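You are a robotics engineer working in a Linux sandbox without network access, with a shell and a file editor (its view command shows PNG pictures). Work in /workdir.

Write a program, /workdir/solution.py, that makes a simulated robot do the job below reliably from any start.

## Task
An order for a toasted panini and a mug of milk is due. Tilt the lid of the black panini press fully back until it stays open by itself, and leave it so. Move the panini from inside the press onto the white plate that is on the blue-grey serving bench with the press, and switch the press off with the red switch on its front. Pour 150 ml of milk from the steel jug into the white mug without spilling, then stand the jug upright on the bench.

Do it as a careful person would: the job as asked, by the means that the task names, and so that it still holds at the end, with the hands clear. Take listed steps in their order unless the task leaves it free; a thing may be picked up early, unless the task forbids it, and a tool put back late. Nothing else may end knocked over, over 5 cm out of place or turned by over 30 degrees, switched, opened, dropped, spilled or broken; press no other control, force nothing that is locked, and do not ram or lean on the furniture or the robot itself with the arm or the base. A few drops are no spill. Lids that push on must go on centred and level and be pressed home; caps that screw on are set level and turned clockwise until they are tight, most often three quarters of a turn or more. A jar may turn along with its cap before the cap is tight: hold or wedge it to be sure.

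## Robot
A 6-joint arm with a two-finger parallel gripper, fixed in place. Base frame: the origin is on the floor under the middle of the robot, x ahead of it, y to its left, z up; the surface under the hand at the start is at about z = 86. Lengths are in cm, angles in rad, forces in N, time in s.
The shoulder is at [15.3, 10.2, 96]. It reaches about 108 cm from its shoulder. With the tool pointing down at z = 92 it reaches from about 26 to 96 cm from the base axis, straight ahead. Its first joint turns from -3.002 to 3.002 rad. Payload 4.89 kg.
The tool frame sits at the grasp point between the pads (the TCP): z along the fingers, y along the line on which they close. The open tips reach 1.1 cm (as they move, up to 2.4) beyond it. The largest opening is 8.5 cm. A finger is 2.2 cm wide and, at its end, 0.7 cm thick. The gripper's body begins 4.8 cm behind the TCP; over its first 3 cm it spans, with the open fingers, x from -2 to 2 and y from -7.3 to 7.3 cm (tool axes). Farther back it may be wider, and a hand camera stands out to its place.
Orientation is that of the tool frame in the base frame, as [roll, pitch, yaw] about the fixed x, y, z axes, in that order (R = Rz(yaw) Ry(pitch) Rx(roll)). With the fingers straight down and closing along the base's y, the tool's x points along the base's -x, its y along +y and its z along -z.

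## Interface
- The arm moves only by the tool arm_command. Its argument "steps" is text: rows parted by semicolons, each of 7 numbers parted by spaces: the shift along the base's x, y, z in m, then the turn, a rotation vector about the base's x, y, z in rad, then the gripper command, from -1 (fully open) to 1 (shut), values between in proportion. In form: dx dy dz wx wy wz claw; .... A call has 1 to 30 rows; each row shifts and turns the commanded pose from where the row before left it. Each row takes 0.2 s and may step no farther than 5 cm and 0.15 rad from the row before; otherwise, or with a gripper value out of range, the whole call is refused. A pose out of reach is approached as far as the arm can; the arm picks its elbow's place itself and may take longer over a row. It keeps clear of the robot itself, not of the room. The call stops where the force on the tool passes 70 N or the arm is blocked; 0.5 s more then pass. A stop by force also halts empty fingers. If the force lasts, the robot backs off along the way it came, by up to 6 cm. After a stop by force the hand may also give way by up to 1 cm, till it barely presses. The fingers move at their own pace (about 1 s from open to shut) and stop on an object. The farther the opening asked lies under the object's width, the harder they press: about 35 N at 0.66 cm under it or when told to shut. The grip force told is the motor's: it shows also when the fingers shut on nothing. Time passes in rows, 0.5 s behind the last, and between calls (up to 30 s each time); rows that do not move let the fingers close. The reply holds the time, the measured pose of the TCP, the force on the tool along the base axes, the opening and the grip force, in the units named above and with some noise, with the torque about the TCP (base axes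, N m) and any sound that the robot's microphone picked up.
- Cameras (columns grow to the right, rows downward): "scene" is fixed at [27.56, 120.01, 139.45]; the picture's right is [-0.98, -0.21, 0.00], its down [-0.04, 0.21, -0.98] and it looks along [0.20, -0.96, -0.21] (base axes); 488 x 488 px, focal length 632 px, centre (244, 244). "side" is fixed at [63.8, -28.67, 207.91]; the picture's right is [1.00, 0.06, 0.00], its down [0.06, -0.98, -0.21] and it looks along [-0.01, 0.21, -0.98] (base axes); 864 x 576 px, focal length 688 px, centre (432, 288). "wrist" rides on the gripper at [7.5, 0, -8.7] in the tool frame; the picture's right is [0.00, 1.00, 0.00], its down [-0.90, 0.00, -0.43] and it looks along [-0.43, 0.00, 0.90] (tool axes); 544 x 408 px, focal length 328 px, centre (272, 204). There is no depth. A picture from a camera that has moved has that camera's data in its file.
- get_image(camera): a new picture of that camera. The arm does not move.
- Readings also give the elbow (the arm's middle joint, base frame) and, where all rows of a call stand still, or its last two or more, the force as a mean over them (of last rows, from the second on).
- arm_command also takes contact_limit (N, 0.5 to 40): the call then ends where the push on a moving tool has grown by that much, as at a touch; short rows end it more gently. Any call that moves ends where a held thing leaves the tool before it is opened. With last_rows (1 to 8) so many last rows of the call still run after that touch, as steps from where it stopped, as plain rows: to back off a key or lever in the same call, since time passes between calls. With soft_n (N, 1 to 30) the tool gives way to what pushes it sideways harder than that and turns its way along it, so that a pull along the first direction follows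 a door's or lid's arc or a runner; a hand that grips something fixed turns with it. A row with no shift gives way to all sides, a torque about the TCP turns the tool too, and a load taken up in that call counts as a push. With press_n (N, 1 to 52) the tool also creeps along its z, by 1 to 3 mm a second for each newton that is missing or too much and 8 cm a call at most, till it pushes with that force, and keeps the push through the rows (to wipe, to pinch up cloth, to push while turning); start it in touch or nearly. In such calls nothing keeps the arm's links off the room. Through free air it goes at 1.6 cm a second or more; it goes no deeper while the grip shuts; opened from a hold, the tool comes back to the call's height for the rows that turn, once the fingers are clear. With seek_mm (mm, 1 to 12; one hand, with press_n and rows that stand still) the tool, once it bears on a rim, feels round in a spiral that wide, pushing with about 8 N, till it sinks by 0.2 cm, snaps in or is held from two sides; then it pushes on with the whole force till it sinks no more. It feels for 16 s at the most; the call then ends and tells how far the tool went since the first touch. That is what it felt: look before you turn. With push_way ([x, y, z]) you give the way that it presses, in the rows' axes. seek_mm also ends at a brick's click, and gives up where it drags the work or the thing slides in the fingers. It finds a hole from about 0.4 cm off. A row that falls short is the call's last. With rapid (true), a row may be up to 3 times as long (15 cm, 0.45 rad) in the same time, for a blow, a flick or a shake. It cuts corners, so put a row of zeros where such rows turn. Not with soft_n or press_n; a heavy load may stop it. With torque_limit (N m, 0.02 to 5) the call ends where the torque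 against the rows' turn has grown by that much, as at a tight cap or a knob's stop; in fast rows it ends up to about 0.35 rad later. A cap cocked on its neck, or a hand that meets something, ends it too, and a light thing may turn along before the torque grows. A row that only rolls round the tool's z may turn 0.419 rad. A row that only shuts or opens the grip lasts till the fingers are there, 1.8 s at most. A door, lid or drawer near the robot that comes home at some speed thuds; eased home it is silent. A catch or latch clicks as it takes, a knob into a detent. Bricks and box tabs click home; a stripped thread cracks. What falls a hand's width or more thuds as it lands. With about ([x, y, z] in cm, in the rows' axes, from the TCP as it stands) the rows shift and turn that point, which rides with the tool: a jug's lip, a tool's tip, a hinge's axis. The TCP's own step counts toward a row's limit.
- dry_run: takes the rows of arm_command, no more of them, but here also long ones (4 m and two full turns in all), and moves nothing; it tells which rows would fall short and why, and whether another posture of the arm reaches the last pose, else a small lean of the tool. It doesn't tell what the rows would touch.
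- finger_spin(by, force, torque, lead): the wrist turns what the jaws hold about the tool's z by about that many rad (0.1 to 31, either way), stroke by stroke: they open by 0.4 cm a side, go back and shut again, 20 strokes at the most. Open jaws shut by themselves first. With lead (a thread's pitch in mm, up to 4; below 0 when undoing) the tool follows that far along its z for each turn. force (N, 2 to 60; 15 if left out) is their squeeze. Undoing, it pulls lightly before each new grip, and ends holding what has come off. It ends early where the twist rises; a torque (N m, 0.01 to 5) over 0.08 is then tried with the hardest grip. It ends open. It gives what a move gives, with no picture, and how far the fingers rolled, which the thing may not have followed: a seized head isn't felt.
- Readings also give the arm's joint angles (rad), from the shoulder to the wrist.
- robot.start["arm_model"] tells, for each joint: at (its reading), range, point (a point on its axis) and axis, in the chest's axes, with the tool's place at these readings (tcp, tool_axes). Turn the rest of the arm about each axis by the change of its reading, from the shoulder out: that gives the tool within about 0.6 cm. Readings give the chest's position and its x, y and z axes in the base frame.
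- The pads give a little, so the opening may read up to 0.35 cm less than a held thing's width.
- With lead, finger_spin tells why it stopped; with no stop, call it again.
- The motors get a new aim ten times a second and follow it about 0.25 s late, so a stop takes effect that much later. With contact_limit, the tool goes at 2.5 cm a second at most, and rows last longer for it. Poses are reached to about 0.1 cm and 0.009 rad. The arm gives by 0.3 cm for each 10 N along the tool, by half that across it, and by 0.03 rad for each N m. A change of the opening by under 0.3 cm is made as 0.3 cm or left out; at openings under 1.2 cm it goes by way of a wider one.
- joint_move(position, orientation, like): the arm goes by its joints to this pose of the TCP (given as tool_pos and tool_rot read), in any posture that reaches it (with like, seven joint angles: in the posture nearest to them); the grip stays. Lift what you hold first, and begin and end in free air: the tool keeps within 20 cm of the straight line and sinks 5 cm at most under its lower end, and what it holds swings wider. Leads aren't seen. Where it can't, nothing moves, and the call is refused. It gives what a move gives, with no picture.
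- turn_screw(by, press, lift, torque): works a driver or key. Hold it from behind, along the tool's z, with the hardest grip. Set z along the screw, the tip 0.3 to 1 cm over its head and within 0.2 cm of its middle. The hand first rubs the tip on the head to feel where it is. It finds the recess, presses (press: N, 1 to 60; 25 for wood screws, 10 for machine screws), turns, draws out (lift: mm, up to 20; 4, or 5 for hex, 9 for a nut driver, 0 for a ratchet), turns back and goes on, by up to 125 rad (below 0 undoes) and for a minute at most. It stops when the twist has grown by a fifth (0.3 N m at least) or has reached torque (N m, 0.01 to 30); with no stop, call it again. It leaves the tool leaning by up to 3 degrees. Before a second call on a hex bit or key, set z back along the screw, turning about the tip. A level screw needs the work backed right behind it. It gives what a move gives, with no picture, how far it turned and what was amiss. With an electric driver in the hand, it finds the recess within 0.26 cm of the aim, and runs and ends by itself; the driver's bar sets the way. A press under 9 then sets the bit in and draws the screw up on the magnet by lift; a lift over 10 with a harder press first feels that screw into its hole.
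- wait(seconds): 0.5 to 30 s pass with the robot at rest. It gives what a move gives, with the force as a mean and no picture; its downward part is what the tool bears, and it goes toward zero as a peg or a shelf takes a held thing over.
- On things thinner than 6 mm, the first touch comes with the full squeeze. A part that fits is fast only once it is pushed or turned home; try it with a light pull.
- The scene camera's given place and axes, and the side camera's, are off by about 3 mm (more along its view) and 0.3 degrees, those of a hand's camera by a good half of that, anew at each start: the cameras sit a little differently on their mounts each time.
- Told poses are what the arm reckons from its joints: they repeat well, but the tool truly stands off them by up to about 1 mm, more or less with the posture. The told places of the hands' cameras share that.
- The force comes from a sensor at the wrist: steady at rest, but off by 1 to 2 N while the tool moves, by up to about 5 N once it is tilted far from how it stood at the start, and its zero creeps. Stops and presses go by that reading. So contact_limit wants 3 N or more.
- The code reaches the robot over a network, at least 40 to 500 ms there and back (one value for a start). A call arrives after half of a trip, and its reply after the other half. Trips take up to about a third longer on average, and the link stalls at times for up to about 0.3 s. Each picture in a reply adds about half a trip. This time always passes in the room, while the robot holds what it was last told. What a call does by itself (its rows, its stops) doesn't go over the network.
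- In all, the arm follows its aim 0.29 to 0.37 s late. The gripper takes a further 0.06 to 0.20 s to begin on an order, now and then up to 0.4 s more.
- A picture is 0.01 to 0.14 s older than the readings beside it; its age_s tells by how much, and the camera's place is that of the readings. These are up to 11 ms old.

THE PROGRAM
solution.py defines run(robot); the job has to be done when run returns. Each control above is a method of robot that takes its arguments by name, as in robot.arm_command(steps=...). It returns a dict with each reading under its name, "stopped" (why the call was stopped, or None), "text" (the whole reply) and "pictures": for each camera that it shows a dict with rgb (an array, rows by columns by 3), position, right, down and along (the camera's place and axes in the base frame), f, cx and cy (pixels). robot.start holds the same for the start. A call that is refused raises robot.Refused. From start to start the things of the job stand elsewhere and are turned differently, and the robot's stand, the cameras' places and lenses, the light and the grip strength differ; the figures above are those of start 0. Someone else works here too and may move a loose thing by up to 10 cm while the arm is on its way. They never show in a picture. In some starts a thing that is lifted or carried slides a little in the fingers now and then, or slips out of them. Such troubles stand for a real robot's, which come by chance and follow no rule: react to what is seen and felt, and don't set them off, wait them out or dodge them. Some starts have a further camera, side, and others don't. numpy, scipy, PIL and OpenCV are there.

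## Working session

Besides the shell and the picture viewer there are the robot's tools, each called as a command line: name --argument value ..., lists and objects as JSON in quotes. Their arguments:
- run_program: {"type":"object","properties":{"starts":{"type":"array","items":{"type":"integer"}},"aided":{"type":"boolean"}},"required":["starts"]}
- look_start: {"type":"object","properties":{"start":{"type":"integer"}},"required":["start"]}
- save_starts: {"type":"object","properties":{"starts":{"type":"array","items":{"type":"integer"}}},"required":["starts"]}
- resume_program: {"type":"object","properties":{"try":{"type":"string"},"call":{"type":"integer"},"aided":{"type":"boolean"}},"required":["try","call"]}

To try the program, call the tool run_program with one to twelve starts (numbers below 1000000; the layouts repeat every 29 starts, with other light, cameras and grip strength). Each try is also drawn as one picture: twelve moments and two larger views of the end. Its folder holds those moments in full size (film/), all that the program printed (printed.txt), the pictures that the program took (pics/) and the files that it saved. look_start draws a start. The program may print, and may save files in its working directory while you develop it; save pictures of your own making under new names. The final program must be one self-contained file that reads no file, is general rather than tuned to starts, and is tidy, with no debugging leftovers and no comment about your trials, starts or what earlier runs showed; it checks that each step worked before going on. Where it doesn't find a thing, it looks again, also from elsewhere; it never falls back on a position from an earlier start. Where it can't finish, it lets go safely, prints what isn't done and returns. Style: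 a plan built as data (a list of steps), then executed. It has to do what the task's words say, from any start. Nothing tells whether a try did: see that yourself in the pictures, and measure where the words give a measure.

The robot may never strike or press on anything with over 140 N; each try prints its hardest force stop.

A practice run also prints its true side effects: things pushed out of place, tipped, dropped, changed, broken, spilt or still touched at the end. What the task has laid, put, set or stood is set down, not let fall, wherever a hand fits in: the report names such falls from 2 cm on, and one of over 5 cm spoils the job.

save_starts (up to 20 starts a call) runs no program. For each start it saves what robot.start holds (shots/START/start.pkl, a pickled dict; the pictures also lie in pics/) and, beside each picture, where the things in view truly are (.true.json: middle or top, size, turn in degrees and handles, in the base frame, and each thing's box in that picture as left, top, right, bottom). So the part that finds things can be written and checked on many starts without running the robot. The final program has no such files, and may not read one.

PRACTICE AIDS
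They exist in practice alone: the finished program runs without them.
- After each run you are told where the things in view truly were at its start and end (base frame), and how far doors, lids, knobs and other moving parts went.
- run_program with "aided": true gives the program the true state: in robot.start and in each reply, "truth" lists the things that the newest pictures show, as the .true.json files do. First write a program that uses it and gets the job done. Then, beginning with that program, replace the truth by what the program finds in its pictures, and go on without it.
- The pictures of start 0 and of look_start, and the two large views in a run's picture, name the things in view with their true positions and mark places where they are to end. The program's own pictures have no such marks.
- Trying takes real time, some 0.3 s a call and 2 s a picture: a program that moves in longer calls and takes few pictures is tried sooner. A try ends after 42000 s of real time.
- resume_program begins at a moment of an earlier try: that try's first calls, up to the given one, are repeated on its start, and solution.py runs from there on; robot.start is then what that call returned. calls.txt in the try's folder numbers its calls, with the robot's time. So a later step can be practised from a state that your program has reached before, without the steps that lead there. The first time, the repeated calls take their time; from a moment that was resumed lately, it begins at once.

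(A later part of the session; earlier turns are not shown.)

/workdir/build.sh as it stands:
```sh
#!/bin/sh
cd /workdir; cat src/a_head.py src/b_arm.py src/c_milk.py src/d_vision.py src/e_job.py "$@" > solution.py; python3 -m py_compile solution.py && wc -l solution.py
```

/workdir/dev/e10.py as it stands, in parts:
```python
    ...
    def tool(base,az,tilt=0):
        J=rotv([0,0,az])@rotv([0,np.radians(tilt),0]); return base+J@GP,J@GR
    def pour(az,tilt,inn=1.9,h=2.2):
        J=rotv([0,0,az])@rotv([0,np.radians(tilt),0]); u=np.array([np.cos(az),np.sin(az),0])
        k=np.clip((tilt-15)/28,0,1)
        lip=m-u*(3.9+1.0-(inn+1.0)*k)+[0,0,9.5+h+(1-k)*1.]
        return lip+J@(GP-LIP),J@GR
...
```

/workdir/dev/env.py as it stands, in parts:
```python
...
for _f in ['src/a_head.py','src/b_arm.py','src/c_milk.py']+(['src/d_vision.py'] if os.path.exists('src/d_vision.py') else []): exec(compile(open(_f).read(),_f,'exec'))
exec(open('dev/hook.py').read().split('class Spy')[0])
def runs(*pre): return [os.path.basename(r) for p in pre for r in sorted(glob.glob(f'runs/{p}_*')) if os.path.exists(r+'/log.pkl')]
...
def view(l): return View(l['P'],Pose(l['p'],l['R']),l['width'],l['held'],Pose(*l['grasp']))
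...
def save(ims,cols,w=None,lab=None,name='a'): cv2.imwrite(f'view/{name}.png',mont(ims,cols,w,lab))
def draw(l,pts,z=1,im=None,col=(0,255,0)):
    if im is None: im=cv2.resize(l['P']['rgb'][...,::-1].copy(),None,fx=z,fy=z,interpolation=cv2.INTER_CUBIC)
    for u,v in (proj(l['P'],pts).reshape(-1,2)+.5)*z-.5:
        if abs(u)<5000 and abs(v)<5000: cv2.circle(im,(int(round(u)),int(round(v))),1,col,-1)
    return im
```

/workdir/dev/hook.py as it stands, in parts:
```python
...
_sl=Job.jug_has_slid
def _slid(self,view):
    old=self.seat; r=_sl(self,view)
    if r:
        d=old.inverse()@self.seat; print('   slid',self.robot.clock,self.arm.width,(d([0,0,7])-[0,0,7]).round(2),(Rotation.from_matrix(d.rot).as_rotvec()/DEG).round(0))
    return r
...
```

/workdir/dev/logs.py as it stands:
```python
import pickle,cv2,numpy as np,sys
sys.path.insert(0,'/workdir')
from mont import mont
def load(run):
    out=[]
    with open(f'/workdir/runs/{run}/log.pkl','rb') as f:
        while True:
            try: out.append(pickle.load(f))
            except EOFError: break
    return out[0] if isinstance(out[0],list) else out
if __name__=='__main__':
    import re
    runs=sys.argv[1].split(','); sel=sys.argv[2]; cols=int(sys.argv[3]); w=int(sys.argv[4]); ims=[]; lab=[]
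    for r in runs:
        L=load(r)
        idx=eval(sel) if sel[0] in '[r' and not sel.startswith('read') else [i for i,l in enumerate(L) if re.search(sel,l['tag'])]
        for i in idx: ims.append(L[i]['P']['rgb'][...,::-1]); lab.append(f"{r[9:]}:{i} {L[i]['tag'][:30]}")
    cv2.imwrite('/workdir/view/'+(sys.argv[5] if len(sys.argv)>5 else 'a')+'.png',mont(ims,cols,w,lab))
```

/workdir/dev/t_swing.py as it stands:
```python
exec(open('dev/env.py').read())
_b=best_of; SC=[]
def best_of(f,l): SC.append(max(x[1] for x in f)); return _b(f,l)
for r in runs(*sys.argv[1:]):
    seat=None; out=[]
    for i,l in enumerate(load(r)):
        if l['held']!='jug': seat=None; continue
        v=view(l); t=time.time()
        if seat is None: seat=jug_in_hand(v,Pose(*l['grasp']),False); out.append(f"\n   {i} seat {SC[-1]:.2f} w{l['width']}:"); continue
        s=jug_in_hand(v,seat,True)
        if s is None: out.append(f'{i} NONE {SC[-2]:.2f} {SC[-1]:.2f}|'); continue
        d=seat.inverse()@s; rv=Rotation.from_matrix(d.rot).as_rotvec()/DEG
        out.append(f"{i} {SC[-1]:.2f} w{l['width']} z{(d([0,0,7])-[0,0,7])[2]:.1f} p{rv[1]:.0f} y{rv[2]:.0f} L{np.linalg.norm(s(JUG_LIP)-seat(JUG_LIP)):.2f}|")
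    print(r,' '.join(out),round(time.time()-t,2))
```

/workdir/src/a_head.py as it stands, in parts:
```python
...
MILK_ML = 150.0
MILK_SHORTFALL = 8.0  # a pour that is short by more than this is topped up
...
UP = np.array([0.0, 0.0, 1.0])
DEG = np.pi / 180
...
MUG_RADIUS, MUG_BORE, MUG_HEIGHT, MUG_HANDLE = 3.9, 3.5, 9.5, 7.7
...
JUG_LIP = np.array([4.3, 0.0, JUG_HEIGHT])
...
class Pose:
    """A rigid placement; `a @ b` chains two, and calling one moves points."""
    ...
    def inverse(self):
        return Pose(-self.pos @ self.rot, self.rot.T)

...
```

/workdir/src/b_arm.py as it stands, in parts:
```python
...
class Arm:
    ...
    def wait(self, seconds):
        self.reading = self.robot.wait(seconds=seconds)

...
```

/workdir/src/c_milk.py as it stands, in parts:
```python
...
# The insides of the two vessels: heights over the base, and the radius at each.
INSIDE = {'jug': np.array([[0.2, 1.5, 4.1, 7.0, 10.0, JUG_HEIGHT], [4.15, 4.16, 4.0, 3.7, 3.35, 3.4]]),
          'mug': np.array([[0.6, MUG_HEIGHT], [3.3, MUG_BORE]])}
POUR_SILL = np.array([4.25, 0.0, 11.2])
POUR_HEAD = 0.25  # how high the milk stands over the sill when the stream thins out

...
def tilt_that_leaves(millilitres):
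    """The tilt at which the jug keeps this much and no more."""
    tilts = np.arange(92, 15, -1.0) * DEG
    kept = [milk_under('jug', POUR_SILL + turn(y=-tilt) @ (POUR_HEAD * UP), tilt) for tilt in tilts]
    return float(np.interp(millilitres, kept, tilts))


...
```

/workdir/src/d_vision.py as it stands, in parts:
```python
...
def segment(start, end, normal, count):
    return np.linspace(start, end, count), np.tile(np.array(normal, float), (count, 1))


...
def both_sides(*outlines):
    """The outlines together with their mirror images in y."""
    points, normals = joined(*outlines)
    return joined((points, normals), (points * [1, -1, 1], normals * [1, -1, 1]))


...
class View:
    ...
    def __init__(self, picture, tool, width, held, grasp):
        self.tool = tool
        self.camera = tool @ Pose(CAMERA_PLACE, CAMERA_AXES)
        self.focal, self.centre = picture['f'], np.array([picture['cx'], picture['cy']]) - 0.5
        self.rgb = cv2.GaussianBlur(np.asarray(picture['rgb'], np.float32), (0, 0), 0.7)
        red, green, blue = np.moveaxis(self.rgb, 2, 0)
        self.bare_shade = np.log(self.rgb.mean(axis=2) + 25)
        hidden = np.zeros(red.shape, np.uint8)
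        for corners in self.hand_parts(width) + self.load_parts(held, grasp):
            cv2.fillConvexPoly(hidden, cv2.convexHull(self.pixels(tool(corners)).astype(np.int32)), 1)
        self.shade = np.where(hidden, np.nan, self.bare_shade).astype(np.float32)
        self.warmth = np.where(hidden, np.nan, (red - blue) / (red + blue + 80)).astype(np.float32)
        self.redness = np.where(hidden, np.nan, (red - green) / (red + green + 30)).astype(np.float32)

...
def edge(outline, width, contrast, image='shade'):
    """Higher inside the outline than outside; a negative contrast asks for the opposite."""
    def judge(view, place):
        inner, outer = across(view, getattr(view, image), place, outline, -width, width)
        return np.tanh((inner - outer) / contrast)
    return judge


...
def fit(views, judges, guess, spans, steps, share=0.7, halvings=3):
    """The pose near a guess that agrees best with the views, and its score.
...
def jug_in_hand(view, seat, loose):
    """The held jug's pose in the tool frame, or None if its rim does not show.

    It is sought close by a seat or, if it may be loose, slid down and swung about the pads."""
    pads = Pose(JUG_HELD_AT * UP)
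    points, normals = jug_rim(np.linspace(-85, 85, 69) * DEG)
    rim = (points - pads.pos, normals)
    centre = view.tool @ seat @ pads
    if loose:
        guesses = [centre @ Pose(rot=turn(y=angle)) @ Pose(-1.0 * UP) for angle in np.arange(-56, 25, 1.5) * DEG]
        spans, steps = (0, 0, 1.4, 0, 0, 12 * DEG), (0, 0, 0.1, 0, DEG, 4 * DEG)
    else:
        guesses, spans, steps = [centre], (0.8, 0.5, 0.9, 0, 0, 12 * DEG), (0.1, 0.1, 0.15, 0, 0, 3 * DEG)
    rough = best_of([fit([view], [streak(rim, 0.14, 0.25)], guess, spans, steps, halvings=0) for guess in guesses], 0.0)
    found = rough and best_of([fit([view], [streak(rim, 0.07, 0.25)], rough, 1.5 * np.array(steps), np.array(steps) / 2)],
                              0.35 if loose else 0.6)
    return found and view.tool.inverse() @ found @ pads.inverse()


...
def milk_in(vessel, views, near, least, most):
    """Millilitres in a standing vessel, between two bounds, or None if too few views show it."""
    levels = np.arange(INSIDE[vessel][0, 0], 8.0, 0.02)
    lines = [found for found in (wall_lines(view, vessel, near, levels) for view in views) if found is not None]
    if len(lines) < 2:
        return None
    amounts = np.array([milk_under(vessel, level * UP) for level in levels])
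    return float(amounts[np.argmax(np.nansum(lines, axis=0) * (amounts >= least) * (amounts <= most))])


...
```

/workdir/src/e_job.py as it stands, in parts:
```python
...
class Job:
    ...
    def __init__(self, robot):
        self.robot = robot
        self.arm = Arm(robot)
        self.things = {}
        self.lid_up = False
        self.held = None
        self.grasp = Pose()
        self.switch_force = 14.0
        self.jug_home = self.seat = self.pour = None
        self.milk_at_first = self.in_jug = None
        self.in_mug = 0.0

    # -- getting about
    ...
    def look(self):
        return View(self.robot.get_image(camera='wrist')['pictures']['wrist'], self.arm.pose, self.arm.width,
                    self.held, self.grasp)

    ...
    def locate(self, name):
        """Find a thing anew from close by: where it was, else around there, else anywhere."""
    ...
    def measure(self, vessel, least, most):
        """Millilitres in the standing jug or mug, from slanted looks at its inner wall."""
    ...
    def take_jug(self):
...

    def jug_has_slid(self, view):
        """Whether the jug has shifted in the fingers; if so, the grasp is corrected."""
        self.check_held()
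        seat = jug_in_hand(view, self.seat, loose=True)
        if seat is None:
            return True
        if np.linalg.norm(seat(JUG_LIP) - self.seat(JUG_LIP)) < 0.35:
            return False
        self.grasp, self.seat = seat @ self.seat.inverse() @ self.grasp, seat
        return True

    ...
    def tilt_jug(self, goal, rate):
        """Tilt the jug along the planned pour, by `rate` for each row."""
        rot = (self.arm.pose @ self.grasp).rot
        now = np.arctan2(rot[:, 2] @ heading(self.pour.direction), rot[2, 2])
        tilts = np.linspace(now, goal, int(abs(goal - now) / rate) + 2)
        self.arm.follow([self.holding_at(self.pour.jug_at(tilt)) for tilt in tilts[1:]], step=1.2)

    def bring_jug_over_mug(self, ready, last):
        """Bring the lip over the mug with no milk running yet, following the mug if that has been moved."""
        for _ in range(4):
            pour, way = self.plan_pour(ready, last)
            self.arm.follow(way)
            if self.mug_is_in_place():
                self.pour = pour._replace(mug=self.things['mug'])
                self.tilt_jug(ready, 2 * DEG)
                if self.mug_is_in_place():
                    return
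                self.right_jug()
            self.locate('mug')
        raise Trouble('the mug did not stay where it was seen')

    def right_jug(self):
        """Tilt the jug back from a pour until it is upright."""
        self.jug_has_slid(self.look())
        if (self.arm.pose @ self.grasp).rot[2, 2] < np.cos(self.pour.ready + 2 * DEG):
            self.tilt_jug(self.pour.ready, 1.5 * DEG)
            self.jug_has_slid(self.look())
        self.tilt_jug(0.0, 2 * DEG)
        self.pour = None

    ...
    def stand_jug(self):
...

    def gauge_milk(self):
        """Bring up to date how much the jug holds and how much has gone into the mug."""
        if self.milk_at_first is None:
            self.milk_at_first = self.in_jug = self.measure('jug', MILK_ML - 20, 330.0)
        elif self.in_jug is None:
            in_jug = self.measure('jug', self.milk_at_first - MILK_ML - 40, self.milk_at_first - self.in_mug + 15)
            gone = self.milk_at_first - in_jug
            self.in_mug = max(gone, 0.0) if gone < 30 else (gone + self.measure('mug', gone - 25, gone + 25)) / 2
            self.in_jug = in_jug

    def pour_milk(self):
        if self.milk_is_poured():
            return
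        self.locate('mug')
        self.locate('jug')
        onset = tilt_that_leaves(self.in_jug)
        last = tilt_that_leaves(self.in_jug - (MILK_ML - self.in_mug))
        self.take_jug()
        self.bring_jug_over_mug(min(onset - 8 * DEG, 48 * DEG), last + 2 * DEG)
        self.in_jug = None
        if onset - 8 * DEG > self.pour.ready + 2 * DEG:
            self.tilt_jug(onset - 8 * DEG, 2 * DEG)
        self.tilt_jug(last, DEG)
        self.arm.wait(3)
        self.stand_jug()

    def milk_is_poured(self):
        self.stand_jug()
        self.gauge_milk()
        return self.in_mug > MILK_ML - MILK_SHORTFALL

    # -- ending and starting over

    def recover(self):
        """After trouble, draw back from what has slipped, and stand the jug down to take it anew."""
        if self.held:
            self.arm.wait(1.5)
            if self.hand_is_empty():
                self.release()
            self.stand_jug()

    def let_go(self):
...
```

View /workdir/view/a.png

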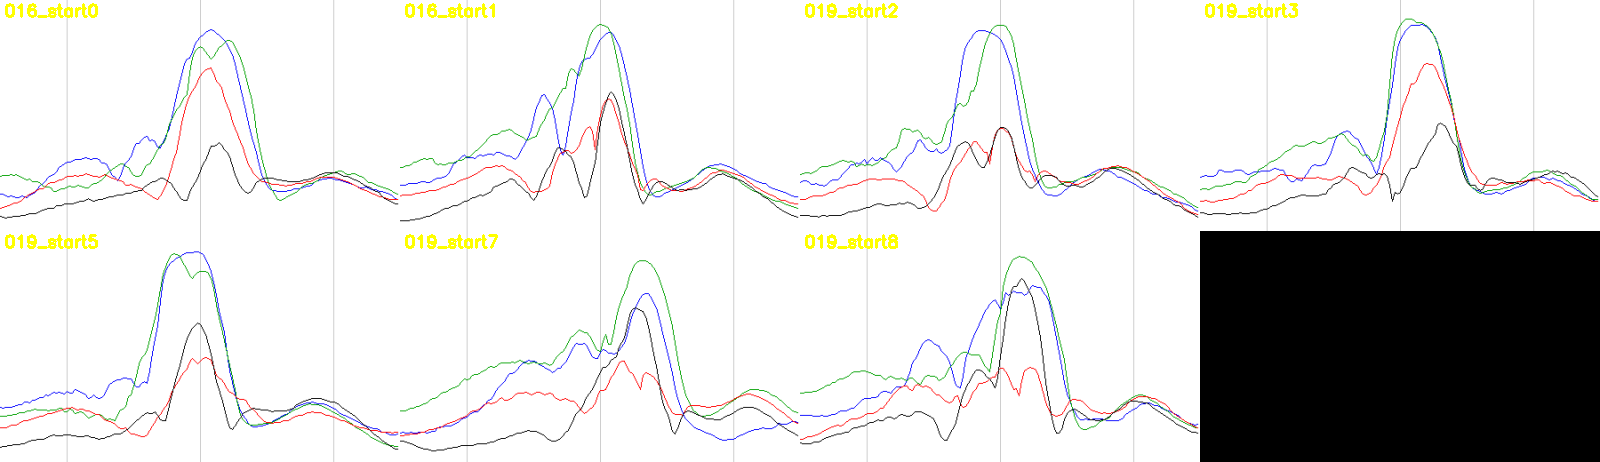

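```bash
cd /workdir && python3 dev/t_swing.py 019 | grep -A4 start5; python3 - <<'E'
exec(open('/workdir/dev/env.py').read())
L=load('019_start5')
for i in range(67,74):
    l=L[i]; print(i,l['tag'][:25],l['clock'],l['p'].round(1),l['width'],l['squeeze'],l['things']['jug'][0].round(1),round(Pose(*l['things']['jug']).yaw/DEG))
E
python3 dev/logs.py 019_start5 "[67,68,69,70,72,73]" 6 320
```

```text
019_start5 
   25 seat 0.93 w7.96: 26 0.86 w7.76 z-0.3 p1 y-0 L0.32| 27 0.95 w7.76 z-0.3 p0 y-0 L0.27| 28 0.92 w7.76 z-0.2 p-0 y-1 L0.20| 29 0.94 w7.76 z-0.2 p-0 y1 L0.23| 30 0.87 w7.72 z-0.3 p-9 y2 L0.68| 31 0.90 w7.72 z-0.4 p-8 y0 L0.58| 
   46 seat 0.93 w7.76: 47 0.86 w7.76 z-0.1 p0 y-2 L0.20| 48 0.96 w7.76 z-0.2 p-0 y-1 L0.17| 49 0.92 w7.72 z-0.1 p-0 y-1 L0.09| 50 0.94 w7.72 z-0.1 p-1 y-0 L0.06| 51 0.85 w7.72 z-0.1 p0 y-2 L0.21| 52 0.92 w7.72 z-0.1 p0 y0 L0.08| 
   67 seat 0.93 w7.76: 68 0.79 w7.4 z-2.1 p-14 y-15 L1.82| 69 0.79 w7.4 z-2.1 p-14 y-15 L1.82| 70 0.86 w7.4 z-2.1 p-15 y-14 L1.75| 
   76 seat 0.91 w7.76: 77 0.85 w7.76 z-0.1 p-0 y-0 L0.08| 78 0.96 w7.76 z-0.1 p-0 y0 L0.08| 79 0.91 w7.76 z-0.1 p-1 y0 L0.06| 80 0.94 w7.76 z-0.0 p-1 y-1 L0.12| 81 0.84 w7.76 z-0.1 p-0 y-1 L0.09| 82 0.93 w7.76 z-0.1 p-0 y-0 L0.08| 0.19
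67 take_jug<pour_milk 360.2 [43.7 32.8 93.2] 7.76 21.8 [43.6 32.7 86. ] -155
68 mug_is_in_place<bring_jug 367.2 [38.8 22.6 95.3] 7.4 21.6 [43.6 32.7 86. ] -155
69 stand_jug<recover 369.8 [38.8 22.6 95.3] 7.4 21.7 [43.6 32.7 86. ] -155
70 stand_jug<recover 374.3 [43.7 32.8 97.6] 7.4 21.6 [43.6 32.7 86. ] -155
71 locate:mug<pour_milk 383.7 [ 38.4  13.6 105.1] 8.52 0.0 [43.5 32.7 86. ] -155
72 locate:jug<pour_milk 386.1 [ 47.2  32.7 105.1] 8.52 0.1 [43.5 32.7 86. ] -155
73 locate:jug<pour_milk 388.1 [ 48.6  34.6 105.1] 8.52 0.0 [44.9 34.6 86. ] -159
```

View /workdir/view/a.png

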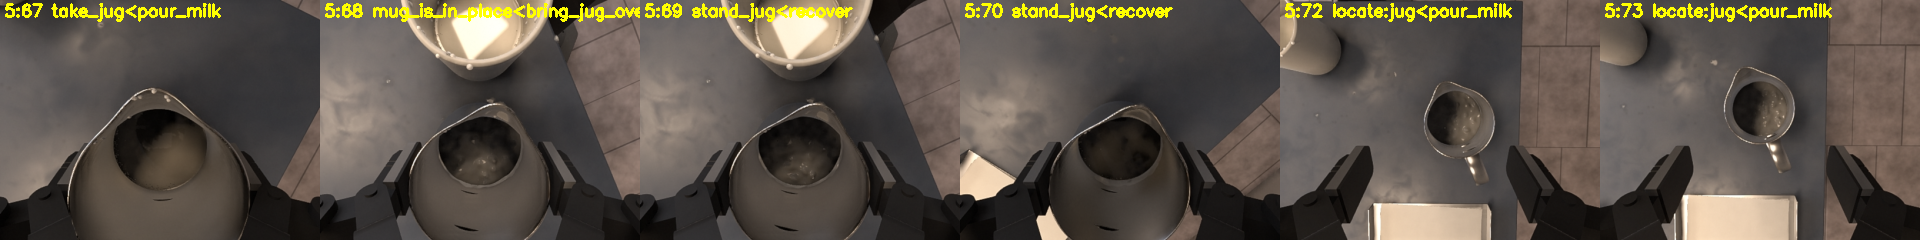

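```bash
cd /workdir && python3 - <<'E'
def sub(f,a,b):
    s=open(f).read(); assert s.count(a)==1,(f,a,s.count(a)); open(f,'w').write(s.replace(a,b))
sub('src/c_milk.py',"[[0.2, 1.5,","[[0.36, 1.5,")
sub('src/c_milk.py',"[[0.6, MUG_HEIGHT]","[[0.5, MUG_HEIGHT]")
sub('src/c_milk.py',"POUR_HEAD = 0.25","POUR_HEAD = 0.29")
sub('src/d_vision.py',"Pose(-1.0 * UP) for angle","Pose(-1.4 * UP) for angle")
sub('src/d_vision.py',"(0, 0, 1.4, 0, 0, 12 * DEG), (0, 0, 0.1, 0, DEG, 4 * DEG)","(0, 0, 1.8, 0, 0, 28 * DEG), (0, 0, 0.1, 0, DEG, 4 * DEG)")
J='src/e_job.py'
sub(J,"""        self.milk_at_first = self.in_jug = None
        self.in_mug = 0.0
""","""        self.spare = None  # how much milk is to stay in the jug
        self.in_mug, self.gauged, self.poured_in_full = 0.0, True, False
""")
sub(J,'def jug_has_slid(self, view):','def jug_has_slid(self, view, slack=0.35):')
sub(J,'self.seat(JUG_LIP)) < 0.35:','self.seat(JUG_LIP)) < slack:')
sub(J,"""        self.jug_has_slid(self.look())
        if (self.arm.pose @ self.grasp).rot[2, 2] < np.cos(self.pour.ready + 2 * DEG):
            self.tilt_jug(self.pour.ready, 1.5 * DEG)
            self.jug_has_slid(self.look())
        self.tilt_jug(0.0, 2 * DEG)
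""","""        # Running milk blurs the lip, so this first look is given more slack.
        if self.jug_has_slid(self.look(), slack=0.7):
            self.poured_in_full = False
        if (self.arm.pose @ self.grasp).rot[2, 2] < np.cos(self.pour.ready + 2 * DEG):
            self.tilt_jug(self.pour.ready, 1.5 * DEG)
            if self.jug_has_slid(self.look()):
                self.poured_in_full = False
        self.tilt_jug(0.0, 3 * DEG)
""")
s=open(J).read(); a=s.index("    def gauge_milk(self):"); b=s.index("    # -- ending and starting over")
s=s[:a]+'''    def pour_milk(self):
        """Tilt the jug until it keeps only the milk that is to spare."""
        if self.milk_is_poured():
            return
        if self.spare is None:
            self.spare = self.measure('jug', MILK_ML - 20, 330.0) - MILK_ML
        self.locate('mug')
        self.locate('jug')
        brink = tilt_that_leaves(self.spare + MILK_ML - self.in_mug) - 10 * DEG
        ready, last = min(brink, 48 * DEG), tilt_that_leaves(self.spare)
        self.take_jug()
        self.bring_jug_over_mug(ready, last + 2 * DEG)
        self.gauged = False
        if brink > ready + 3 * DEG:
            self.tilt_jug(brink, 2 * DEG)
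        self.tilt_jug(last, DEG)
        self.arm.wait(3)
        self.poured_in_full = True
        self.stand_jug()

    def milk_is_poured(self):
        self.stand_jug()
        if not self.gauged:
            self.in_mug, self.gauged = self.measure('mug', self.in_mug - 5, MILK_ML + 40), True
            if self.poured_in_full:
                # The jug held less than it seemed to.
                self.spare -= np.clip(MILK_ML - self.in_mug, 0.0, 5.0)
            self.poured_in_full = False
        return self.in_mug > MILK_ML - MILK_SHORTFALL

'''+s[b:]
open(J,'w').write(s)
sub(J,"self.tilt_jug(ready, 2 * DEG)","self.tilt_jug(ready, 2.5 * DEG)")
sub('src/d_vision.py',"levels = np.arange(INSIDE[vessel][0, 0], 8.0, 0.02)","levels = np.arange(0.2, 8.0, 0.02)")
s=open('dev/hook.py').read()
s=s.replace("def _slid(self,view):\n    old=self.seat; r=_sl(self,view)","def _slid(self,view,**k):\n    old=self.seat; r=_sl(self,view,**k)")
open('dev/hook.py','w').write(s)
E
./build.sh dev/hook.py; python3 - <<'E'
exec(open('/workdir/dev/env.py').read())
for v in (205,150,100,67.5,53.6,45,30): print(v,round(tilt_that_leaves(v)/DEG,1),end='; ')
print()
for r in runs('016','019'):
    L=load(r); out=[]
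    for ves,lo,hi in (('jug',130,330),('mug',-5,190)):
        M=[l for l in L if l['tag'].startswith('measure:'+ves)]
        for k in range(0,len(M) if ves=='mug' else min(4,len(M)),4): out.append(round(milk_in(ves,[view(l) for l in M[k:k+4]],Pose(*M[k]['things'][ves]),lo,hi),1))
    print(r,out)
E
python3 dev/t_swing.py 019_start5 019 | grep -A3 start5 | tail -1
```

```text
1410 solution.py
205 59.9; 150 65.6; 100 71.4; 67.5 75.8; 53.6 77.8; 45 79.2; 30 81.9; 
016_start0 [197.0, 133.3, 139.1, 141.4]
016_start1 [195.9, 124.9, 134.9, 136.9, 139.1, 139.8]
019_start2 [192.7, 138.5, 142.0, 142.7]
019_start3 [202.9, 139.8]
019_start5 [192.7, 136.9, 142.7, 142.7]
019_start6 []
019_start7 [208.7, 138.5, 142.7]
019_start8 [201.8, 139.1, 142.7]
   67 seat 0.93 w7.76: 68 0.78 w7.4 z-2.2 p-14 y-15 L1.82| 69 0.79 w7.4 z-2.1 p-14 y-15 L1.82| 70 0.86 w7.4 z-2.1 p-15 y-14 L1.76| 
```

run_program --starts '[6,9,10,11,12,13]'

```text
start 6: the program ran to its end; ended at 246 s after 115 calls; force stops 0; side effects: none; picture: runs/024_start6/film.png
truly, at the start (base frame, cm): panini press lid middle [90.4, -2.0, 97.9], turned to 11.5 degrees (shut 0.0, open 100.0); cheese panini middle [88.0, -2.0, 93.6], turned 0.0 degrees; side plate middle [40.6, -28.9, 87.0], turned 129.0 degrees; panini press switch middle [77.9, -13.0, 88.7], turned to 7.0 degrees (shut -7.0, open 7.0); steel milk jug middle [41.1, 22.7, 91.5], turned -93.0 degrees; mug middle [40.7, -8.4, 90.7], turned 168.0 degrees; serving bench top [70.0, -53.3, 86.0], turned -90.0 degrees
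truly, at the end (base frame, cm): panini press lid middle [107.8, -2.0, 106.1], turned to 100.0 degrees (shut 0.0, open 100.0); cheese panini middle [40.7, -28.5, 89.7], turned 46.0 degrees; side plate middle [40.6, -28.9, 87.0], turned 129.0 degrees; panini press switch middle [77.9, -13.0, 88.8], turned to -7.0 degrees (shut -7.0, open 7.0); steel milk jug middle [41.0, 22.8, 91.5], turned -93.0 degrees; mug middle [40.7, -8.4, 90.7], turned 168.0 degrees; serving bench top [70.0, -53.3, 86.0], turned -90.0 degrees; tongs middle [64.0, -3.6, 87.5], turned -90.0 degrees; loyalty card middle [61.5, -25.5, 86.0], turned -87.0 degrees
truly, parts that move: panini press lid turns from 0 (shut) to 100 (open) degrees: 11.5 at the start, 11.5 to 100 on the way, 100 at the end; panini press switch turns from -7 (shut) to 7 (open) degrees: 7 at the start, -7 to 7 on the way, -7 at the end; spray bottle trigger turns from 0 (shut) to 20 (open) degrees: -0 at the start, -0 to -0 on the way, -0 at the end
lies 0.94 |  squeeze_gently 66.3 (6.24, 4.1) | heard click 111.2 | measure jug 206.1 134.4 | poured to 77.4 185.3 7.75 20.9 | measure mug 146.3 237.5 | The mug holds about 146 ml. | DONE 7

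start 9: the program ran to its end; ended at 356 s after 181 calls; force stops 0; side effects: none; picture: runs/024_start9/film.png
truly, at the start (base frame, cm): panini press lid middle [90.4, -7.0, 97.9], turned to 11.5 degrees (shut 0.0, open 100.0); cheese panini middle [88.0, -7.0, 93.6], turned 0.0 degrees; side plate middle [41.0, -32.5, 87.0], turned -97.0 degrees; panini press switch middle [77.9, -18.0, 88.7], turned to 7.0 degrees (shut -7.0, open 7.0); steel milk jug middle [40.6, 10.4, 91.5], turned -81.0 degrees; mug middle [35.6, -11.1, 90.7], turned -56.0 degrees; serving bench top [70.0, -58.3, 86.0], turned -90.0 degrees
truly, at the end (base frame, cm): panini press lid middle [107.9, -7.0, 106.1], turned to 100.0 degrees (shut 0.0, open 100.0); cheese panini middle [41.6, -32.6, 89.7], turned -32.0 degrees; side plate middle [41.0, -32.5, 87.0], turned -97.0 degrees; panini press switch middle [78.0, -18.1, 88.8], turned to -7.0 degrees (shut -7.0, open 7.0); steel milk jug middle [40.3, 10.8, 91.5], turned -81.0 degrees; mug middle [35.6, -11.1, 90.7], turned -56.0 degrees; serving bench top [70.0, -58.3, 86.0], turned -90.0 degrees; tongs middle [64.0, -8.6, 87.5], turned -90.0 degrees
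truly, parts that move: panini press lid turns from 0 (shut) to 100 (open) degrees: 11.5 at the start, 11.5 to 100 on the way, 100 at the end; panini press switch turns from -7 (shut) to 7 (open) degrees: 7 at the start, -7 to 7 on the way, -7 at the end; spray bottle trigger turns from 0 (shut) to 20 (open) degrees: -0 at the start, -0 to -0 on the way, -0 at the end
lies 0.92 |  squeeze_gently 64.6 (6.24, 7.0) | stop 68.3 stopped in row 8: the held thing left the tool; the commanded pose is now the measured one [78.19, -20.41, 100.89] [0.1, 0.1, -0.3] | move the panini onto the plate: a move was stopped: stopped in row 8: the held thing left the tool; the commanded pose is now the measured one | lies 0.89 |  squeeze_gently 96.4 (6.24, 6.7) | heard click 128.1 | measure jug 198.1 151.6 | poured to 78.7 199.8 7.77 40.2 | slid 209.1 7.77 [ 0.01  0.   -0.06] [-0. -5.  0.] | slid 223.5 7.69 [-0.01 -0.   -0.46] [-0.  2. -2.] | measure mug 114.6 250.8 | poured to 78.7 297.4 7.77 38.3 | measure mug 143.3 348.9 | The mug holds about 143 ml. | DONE 7

start 10: the program ran to its end; ended at 326 s after 157 calls; force stops 0; side effects: none; picture: runs/024_start10/film.png
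truly, at the start (base frame, cm): panini press lid middle [90.4, -12.0, 97.9], turned to 11.5 degrees (shut 0.0, open 100.0); cheese panini middle [88.0, -12.0, 93.6], turned 0.0 degrees; side plate middle [46.1, -38.7, 87.0], turned 106.0 degrees; panini press switch middle [77.9, -23.0, 88.7], turned to 7.0 degrees (shut -7.0, open 7.0); steel milk jug middle [42.0, 13.9, 91.5], turned 156.0 degrees; mug middle [43.8, -16.6, 90.7], turned -57.0 degrees; serving bench top [70.0, -63.3, 86.0], turned -90.0 degrees
truly, at the end (base frame, cm): panini press lid middle [107.8, -12.0, 106.1], turned to 100.0 degrees (shut 0.0, open 100.0); cheese panini middle [45.7, -38.7, 89.7], turned 16.0 degrees; side plate middle [46.1, -38.7, 87.0], turned 106.0 degrees; panini press switch middle [77.9, -23.0, 88.8], turned to -7.0 degrees (shut -7.0, open 7.0); steel milk jug middle [42.2, 13.3, 91.5], turned 157.0 degrees; mug middle [43.8, -16.6, 90.7], turned -57.0 degrees; serving bench top [70.0, -63.3, 86.0], turned -90.0 degrees; tongs middle [64.0, -13.6, 87.5], turned -90.0 degrees; paper napkin middle [67.1, 20.8, 86.4], its own corners [[59.5, 29.2, 86.4], [58.7, 13.2, 86.4], [74.7, 12.4, 86.4], [75.5, 28.4, 86.4]], 100% lying open; paper napkin middle [67.7, 20.8, 86.2], its own corners [[60.0, 29.1, 86.2], [59.4, 13.1, 86.2], [75.4, 12.5, 86.2], [76.0, 28.5, 86.2]], 100% lying open; paper napkin middle [67.4, 21.2, 86.3], its own corners [[59.3, 29.0, 86.3], [59.5, 13.0, 86.3], [75.5, 13.3, 86.3], [75.3, 29.3, 86.3]], 100% lying open; paper napkin middle [68.0, 21.2, 86.2], its own corners [[59.7, 28.9, 86.2], [60.3, 12.9, 86.2], [76.3, 13.5, 86.2], [75.7, 29.5, 86.2]], 100% lying open; napkin tray middle [68.0, 21.0, 87.1], turned -90.0 degrees
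truly, parts that move: panini press lid turns from 0 (shut) to 100 (open) degrees: 11.5 at the start, 11.5 to 100 on the way, 100 at the end; panini press switch turns from -7 (shut) to 7 (open) degrees: 7 at the start, -7 to 7 on the way, -7 at the end; spray bottle trigger turns from 0 (shut) to 20 (open) degrees: -0 at the start, -0 to -0 on the way, -0 at the end
lies 0.92 |  squeeze_gently 68.4 (6.21, 6.7) | heard click 104.4 | measure jug 215.6 127.8 | slid 159.4 7.77 [-0.01  0.   -0.42] [-0.  1. -0.] | pour the milk into the mug: the jug has slid in the fingers | slid 162.3 7.77 [-0.    0.    0.44] [ 0. -1.  0.] | slid 207.6 7.77 [-0.01  0.   -0.51] [-0.  1. -0.] | pour the milk into the mug: the jug has slid in the fingers | poured to 76.0 270.1 7.77 42.4 | measure mug 149.2 318.4 | The mug holds about 149 ml. | DONE 7

start 11: the program ran to its end; ended at 292 s after 130 calls; force stops 0; side effects: none; picture: runs/024_start11/film.png
truly, at the start (base frame, cm): panini press lid middle [90.4, -12.0, 97.9], turned to 11.5 degrees (shut 0.0, open 100.0); cheese panini middle [88.0, -12.0, 93.6], turned 0.0 degrees; side plate middle [38.7, -32.9, 87.0], turned -1.0 degrees; panini press switch middle [77.9, -23.0, 88.7], turned to 7.0 degrees (shut -7.0, open 7.0); steel milk jug middle [47.2, 15.5, 91.5], turned -147.0 degrees; mug middle [42.4, -4.4, 90.7], turned -96.0 degrees; serving bench top [70.0, -63.3, 86.0], turned -90.0 degrees
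truly, at the end (base frame, cm): panini press lid middle [107.8, -12.0, 106.1], turned to 100.0 degrees (shut 0.0, open 100.0); cheese panini middle [39.0, -32.8, 89.7], turned 15.0 degrees; side plate middle [38.7, -32.9, 87.0], turned -1.0 degrees; panini press switch middle [77.9, -23.0, 88.8], turned to -7.0 degrees (shut -7.0, open 7.0); steel milk jug middle [47.0, 15.8, 91.5], turned -147.0 degrees; mug middle [42.4, -4.4, 90.7], turned -96.0 degrees; serving bench top [70.0, -63.3, 86.0], turned -90.0 degrees; tongs middle [64.0, -13.6, 87.5], turned -90.0 degrees; paper napkin middle [67.1, 20.8, 86.4], its own corners [[59.5, 29.2, 86.4], [58.7, 13.2, 86.4], [74.7, 12.4, 86.4], [75.5, 28.4, 86.4]], 100% lying open; paper napkin middle [67.7, 20.8, 86.2], its own corners [[60.0, 29.1, 86.2], [59.4, 13.1, 86.2], [75.4, 12.5, 86.2], [76.0, 28.5, 86.2]], 100% lying open; paper napkin middle [67.4, 21.2, 86.3], its own corners [[59.3, 29.0, 86.3], [59.5, 13.0, 86.3], [75.5, 13.3, 86.3], [75.3, 29.3, 86.3]], 100% lying open; paper napkin middle [68.0, 21.2, 86.2], its own corners [[59.7, 28.9, 86.2], [60.3, 12.9, 86.2], [76.3, 13.5, 86.2], [75.7, 29.5, 86.2]], 100% lying open; napkin tray middle [68.0, 21.0, 87.1], turned -90.0 degrees
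truly, parts that move: panini press lid turns from 0 (shut) to 100 (open) degrees: 11.5 at the start, 11.5 to 100 on the way, 100 at the end; panini press switch turns from -7 (shut) to 7 (open) degrees: 7 at the start, -7 to 7 on the way, -7 at the end; spray bottle trigger turns from 0 (shut) to 20 (open) degrees: -0 at the start, -0 to -0 on the way, -0 at the end
lies 0.91 |  squeeze_gently 69.2 (6.24, 6.3) | heard click 108.1 | measure jug 202.9 132.5 | pour the milk into the mug: the fingers did not settle round the jug | pour the milk into the mug: the jug has moved | poured to 77.9 225.9 7.75 35.8 | measure mug 150.8 283.4 | The mug holds about 151 ml. | DONE 7

start 12: the program ran to its end; ended at 531 s after 232 calls; force stops 0; side effects: none; picture: runs/024_start12/film.png
truly, at the start (base frame, cm): panini press lid middle [85.4, -7.0, 97.9], turned to 11.5 degrees (shut 0.0, open 100.0); cheese panini middle [83.0, -7.0, 93.6], turned 0.0 degrees; side plate middle [37.3, -27.2, 87.0], turned 178.0 degrees; panini press switch middle [72.9, -18.0, 88.7], turned to 7.0 degrees (shut -7.0, open 7.0); steel milk jug middle [41.0, 31.6, 91.5], turned -11.0 degrees; mug middle [45.9, -0.5, 90.7], turned -143.0 degrees; serving bench top [65.0, -58.3, 86.0], turned -90.0 degrees
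truly, at the end (base frame, cm): panini press lid middle [102.8, -7.0, 106.1], turned to 100.0 degrees (shut 0.0, open 100.0); cheese panini middle [37.2, -27.0, 89.7], turned 0.0 degrees; side plate middle [37.3, -27.2, 87.0], turned 178.0 degrees; steel milk jug middle [38.6, 33.2, 91.5], turned 10.0 degrees; mug middle [45.9, -0.5, 90.7], turned -143.0 degrees; serving bench top [65.0, -58.3, 86.0], turned -90.0 degrees; tongs middle [59.0, -8.6, 87.5], turned -90.0 degrees; paper napkin middle [62.1, 25.8, 86.4], its own corners [[54.5, 34.2, 86.4], [53.7, 18.2, 86.4], [69.7, 17.4, 86.4], [70.5, 33.4, 86.4]], 100% lying open; paper napkin middle [62.7, 25.8, 86.2], its own corners [[55.0, 34.1, 86.2], [54.4, 18.1, 86.2], [70.4, 17.5, 86.2], [71.0, 33.5, 86.2]], 100% lying open; paper napkin middle [62.4, 26.2, 86.3], its own corners [[54.3, 34.0, 86.3], [54.5, 18.1, 86.3], [70.5, 18.3, 86.3], [70.3, 34.3, 86.3]], 100% lying open; paper napkin middle [63.0, 26.2, 86.2], its own corners [[54.7, 33.9, 86.2], [55.3, 17.9, 86.2], [71.3, 18.5, 86.2], [70.7, 34.5, 86.2]], 100% lying open; napkin tray middle [63.0, 26.0, 87.1], turned -90.0 degrees
truly, parts that move: panini press lid turns from 0 (shut) to 100 (open) degrees: 11.5 at the start, 11.5 to 100 on the way, 100 at the end; panini press switch turns from -7 (shut) to 7 (open) degrees: 7 at the start, -7 to 7 on the way, -7 at the end; spray bottle trigger turns from 0 (shut) to 20 (open) degrees: -0 at the start, -0 to -0 on the way, -0 at the end
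lies 0.91 |  squeeze_gently 68.8 (6.23, 4.6) | heard click 110.6 | measure jug 195.9 137.4 | poured to 79.0 191.2 7.75 36.9 | measure mug 131.3 244.7 | slid 280.2 7.63 [-0.02  0.   -0.31] [0. 3. 5.] | pour the milk into the mug: the jug has slid in the fingers | slid 293.7 7.47 [-0.11 -0.   -0.86] [0. 6. 0.] | slid 341.9 7.69 [-0.01 -0.   -0.35] [-0.  2.  2.] | pour the milk into the mug: the jug has slid in the fingers | slid 402.5 7.6 [-0.08  0.   -0.62] [1. 6. 8.] | pour the milk into the mug: the jug has slid in the fingers | poured to 79.9 468.8 7.75 37.5 | measure mug 148.6 521.3 | The mug holds about 149 ml. | DONE 7

start 13: the program ran to its end; ended at 256 s after 112 calls; force stops 0; side effects: none; picture: runs/024_start13/film.png
truly, at the start (base frame, cm): panini press lid middle [90.4, -7.0, 97.9], turned to 11.5 degrees (shut 0.0, open 100.0); cheese panini middle [88.0, -7.0, 93.6], turned 0.0 degrees; side plate middle [39.7, -22.0, 87.0], turned -157.0 degrees; panini press switch middle [77.9, -18.0, 88.7], turned to 7.0 degrees (shut -7.0, open 7.0); steel milk jug middle [35.4, 15.9, 91.5], turned 139.0 degrees; mug middle [42.9, -2.1, 90.7], turned 6.0 degrees; serving bench top [70.0, -58.3, 86.0], turned -90.0 degrees
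truly, at the end (base frame, cm): panini press lid middle [107.8, -7.0, 106.1], turned to 100.0 degrees (shut 0.0, open 100.0); cheese panini middle [39.3, -21.9, 89.7], turned -59.0 degrees; side plate middle [39.7, -22.0, 87.0], turned -157.0 degrees; panini press switch middle [78.0, -18.1, 88.8], turned to -7.0 degrees (shut -7.0, open 7.0); steel milk jug middle [35.7, 15.7, 91.5], turned 141.0 degrees; mug middle [42.9, -2.1, 90.7], turned 6.0 degrees; serving bench top [70.0, -58.3, 86.0], turned -90.0 degrees; tongs middle [64.0, -8.6, 87.5], turned -90.0 degrees
truly, parts that move: panini press lid turns from 0 (shut) to 100 (open) degrees: 11.5 at the start, 11.5 to 100 on the way, 100 at the end; panini press switch turns from -7 (shut) to 7 (open) degrees: 7 at the start, -7 to 7 on the way, -7 at the end
lies 0.92 |  squeeze_gently 75.6 (6.25, 6.2) | heard click 114.7 | measure jug 209.8 142.4 | poured to 76.9 192.1 7.77 40.8 | slid 212.7 7.68 [-0.02  0.   -0.31] [-0.  3. -4.] | measure mug 146.9 247.2 | The mug holds about 147 ml. | DONE 7
```

```bash
cd /workdir && python3 - <<'E'
exec(open('/workdir/dev/env.py').read())
ims=[];lab=[]
L=load('024_start9')
for i in range(9,19):
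    l=L[i]; print(i,l['tag'][:25],l['clock'],l['p'].round(1),l['things']['panini'][0].round(1),round(Pose(*l['things']['panini']).yaw/DEG))
for i in (11,12,13,14): ims.append(L[i]['P']['rgb'][...,::-1]); lab.append(f"9:{i} {L[i]['tag'][:20]}")
L=load('024_start11')
for i in range(21,33):
    l=L[i]; print(i,l['tag'][:25],l['clock'],l['p'].round(2),l['things']['jug'][0].round(2),round(Pose(*l['things']['jug']).yaw/DEG))
for i in (22,23,24,26): ims.append(L[i]['P']['rgb'][...,::-1]); lab.append(f"11:{i} {L[i]['tag'][:20]}")
save(ims,4,420,lab)
E
```

```text
9 take_panini<serve_panini 54.4 [88.  -7.2 97.3] [88.1 -7.3 91.8] -89
10 locate:plate<serve_panini 77.9 [ 44.4 -32.6 115.1] [ 78.2 -20.4  86. ] -96
11 locate:panini<take_panini 81.2 [ 78.1 -21.1 104.8] [ 78.2 -20.4  86. ] -96
12 locate:panini<take_panini 83.1 [ 83.4 -15.  110.5] [ 83.5 -14.2  91.8] -92
13 take_panini<serve_panini 84.8 [ 83.6 -14.3 102.1] [ 83.5 -14.3  91.8] -92
14 take_panini<serve_panini 86.2 [ 83.4 -14.3  97.4] [ 83.6 -14.4  91.8] -92
15 locate:plate<put_panini<s 105.0 [ 34.2 -28.4 101.4] [ 83.6 -14.4  91.8] -92
16 put_panini<serve_panini 107.3 [ 41.6 -32.8  93.1] [ 83.6 -14.4  91.8] -92
17 locate:panini<panini_is_s 115.8 [ 41.  -33.4 106.6] [ 41.5 -32.7  87.8] -122
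18 panini_is_served 115.8 [ 41.  -33.4 106.6] [ 41.5 -32.9  87.8] -122
21 locate:mug<pour_milk 137.7 [ 46.16  -3.02 105.15] [48.56 16.18 86.  ] 34
22 locate:jug<pour_milk 140.0 [ 52.18  16.22 105.09] [48.56 16.18 86.  ] 34
23 take_jug<pour_milk 146.0 [ 48.62  16.33 100.99] [48.59 16.35 86.  ] 32
24 locate:mug<pour_milk 160.0 [ 46.18  -3.11 105.09] [48.68 16.95 86.  ] 32
25 locate:jug<pour_milk 162.4 [ 52.37  17.05 105.03] [48.68 16.95 86.  ] 32
26 take_jug<pour_milk 168.5 [ 48.46  16.17 101.11] [48.41 16.17 86.  ] 35
27 locate:mug<pour_milk 175.3 [ 46.07  -3.08 105.07] [48.62 16.96 86.  ] -41
28 locate:jug<pour_milk 178.0 [ 52.41  17.06 105.11] [48.62 16.96 86.  ] -41
29 take_jug<pour_milk 184.3 [ 48.6   16.31 101.02] [48.62 16.38 86.  ] 35
30 take_jug<pour_milk 191.7 [48.76 16.95 93.08] [48.7  16.98 86.  ] 35
31 take_jug<pour_milk 194.7 [48.72 16.99 93.28] [48.7  16.98 86.  ] 35
32 mug_is_in_place<bring_jug 211.6 [45.34  6.29 95.25] [48.7  16.98 86.  ] 35
```

View /workdir/view/a.png

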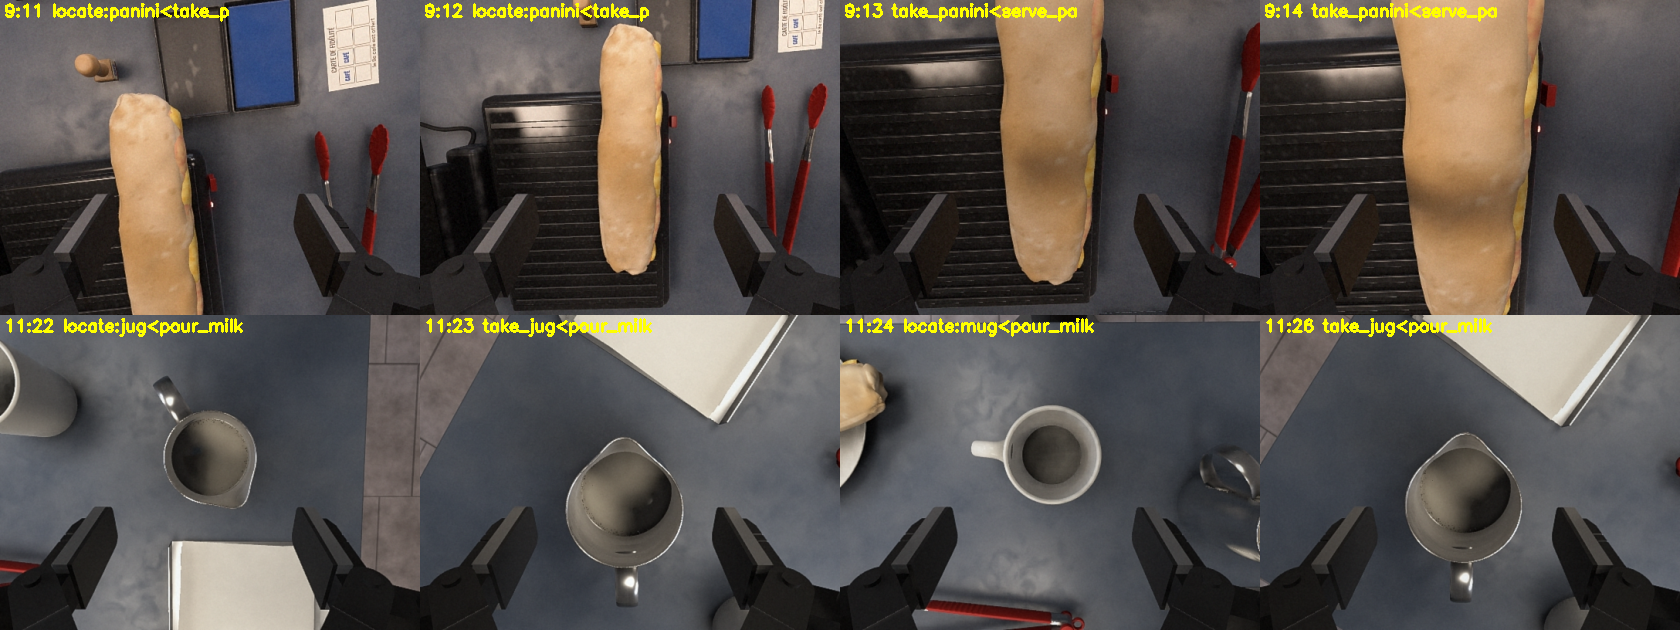

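```bash
cd /workdir && cat > dev/t_fing.py <<'E'
exec(open('dev/env.py').read())
FINGER_TIPS=both_sides(segment([-1.1,4.25,-1.6],[-1.1,4.25,0.7],[-1,0,0],8),segment([-0.7,4.25,1.1],[0.7,4.25,1.1],[0,0,1],6),
   segment([1.1,4.45,1.1],[1.1,4.8,1.1],[0,0,1],4),segment([1.1,5.0,0.7],[1.1,5.0,-1.0],[0,1,0],8))
ims=[];lab=[]
for r in runs('016','019','024'):
    L=[l for l in load(r) if l['width']>8.4 and re.match('locate:(plate|mug|jug)',l['tag'])][:5]; E=[]
    for l in L:
        v=view(l)
        p,s=fit([v],[edge(FINGER_TIPS,0.3,-0.3,'bare_shade')],v.tool,(.8,.8,.8,0,0,0),(.1,.1,.1,0,0,0),halvings=0)
        p,s=fit([v],[edge(FINGER_TIPS,0.08,-0.3,'bare_shade')],p,(.3,.3,.3,0,0,0),(.05,.05,.05,0,0,0),halvings=2)
        E.append([*(v.tool.inverse()@p).pos,s])
    E=np.array(E); print(r,np.median(E,0).round(2),E.std(0).round(2))
    if r in('024_start11','016_start0'):
        im=draw(l,p(FINGER_TIPS[0]),3); ims+= [cv2.convertScaleAbs(im[690:1100,250:700],alpha=2),cv2.convertScaleAbs(im[690:1100,930:1380],alpha=2)]
save(ims,4,400)
E
python3 dev/t_fing.py
```

```text
016_start0 [0.04 0.06 0.16 0.51] [0.01 0.   0.01 0.04]
016_start1 [0.02 0.01 0.   0.53] [0.43 0.   0.01 0.06]
019_start2 [ 0.04  0.02 -0.04  0.53] [0.01 0.01 0.03 0.04]
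019_start3 [ 0.29 -0.06 -0.15  0.57] [0.02 0.01 0.04 0.04]
019_start5 [ 0.26 -0.02  0.08  0.56] [0.01 0.01 0.02 0.03]
019_start6 [ 0.23 -0.12 -0.17  0.51] [0.   0.   0.   0.01]
019_start7 [ 0.12 -0.06 -0.09  0.55] [0.   0.   0.01 0.  ]
019_start8 [0.04 0.01 0.04 0.54] [0.02 0.   0.02 0.02]
024_start10 [ 0.06  0.18 -0.25  0.52] [0.02 0.01 0.02 0.04]
024_start11 [ 0.26 -0.26  0.01  0.55] [0.01 0.01 0.01 0.02]
024_start12 [-0.02 -0.02  0.    0.55] [0.01 0.   0.04 0.04]
024_start13 [-0.05  0.11 -0.17  0.53] [0.01 0.01 0.02 0.03]
024_start6 [ 0.22 -0.14 -0.16  0.55] [0.01 0.01 0.03 0.02]
024_start9 [ 0.16 -0.16 -0.    0.55] [0.01 0.01 0.04 0.03]
```

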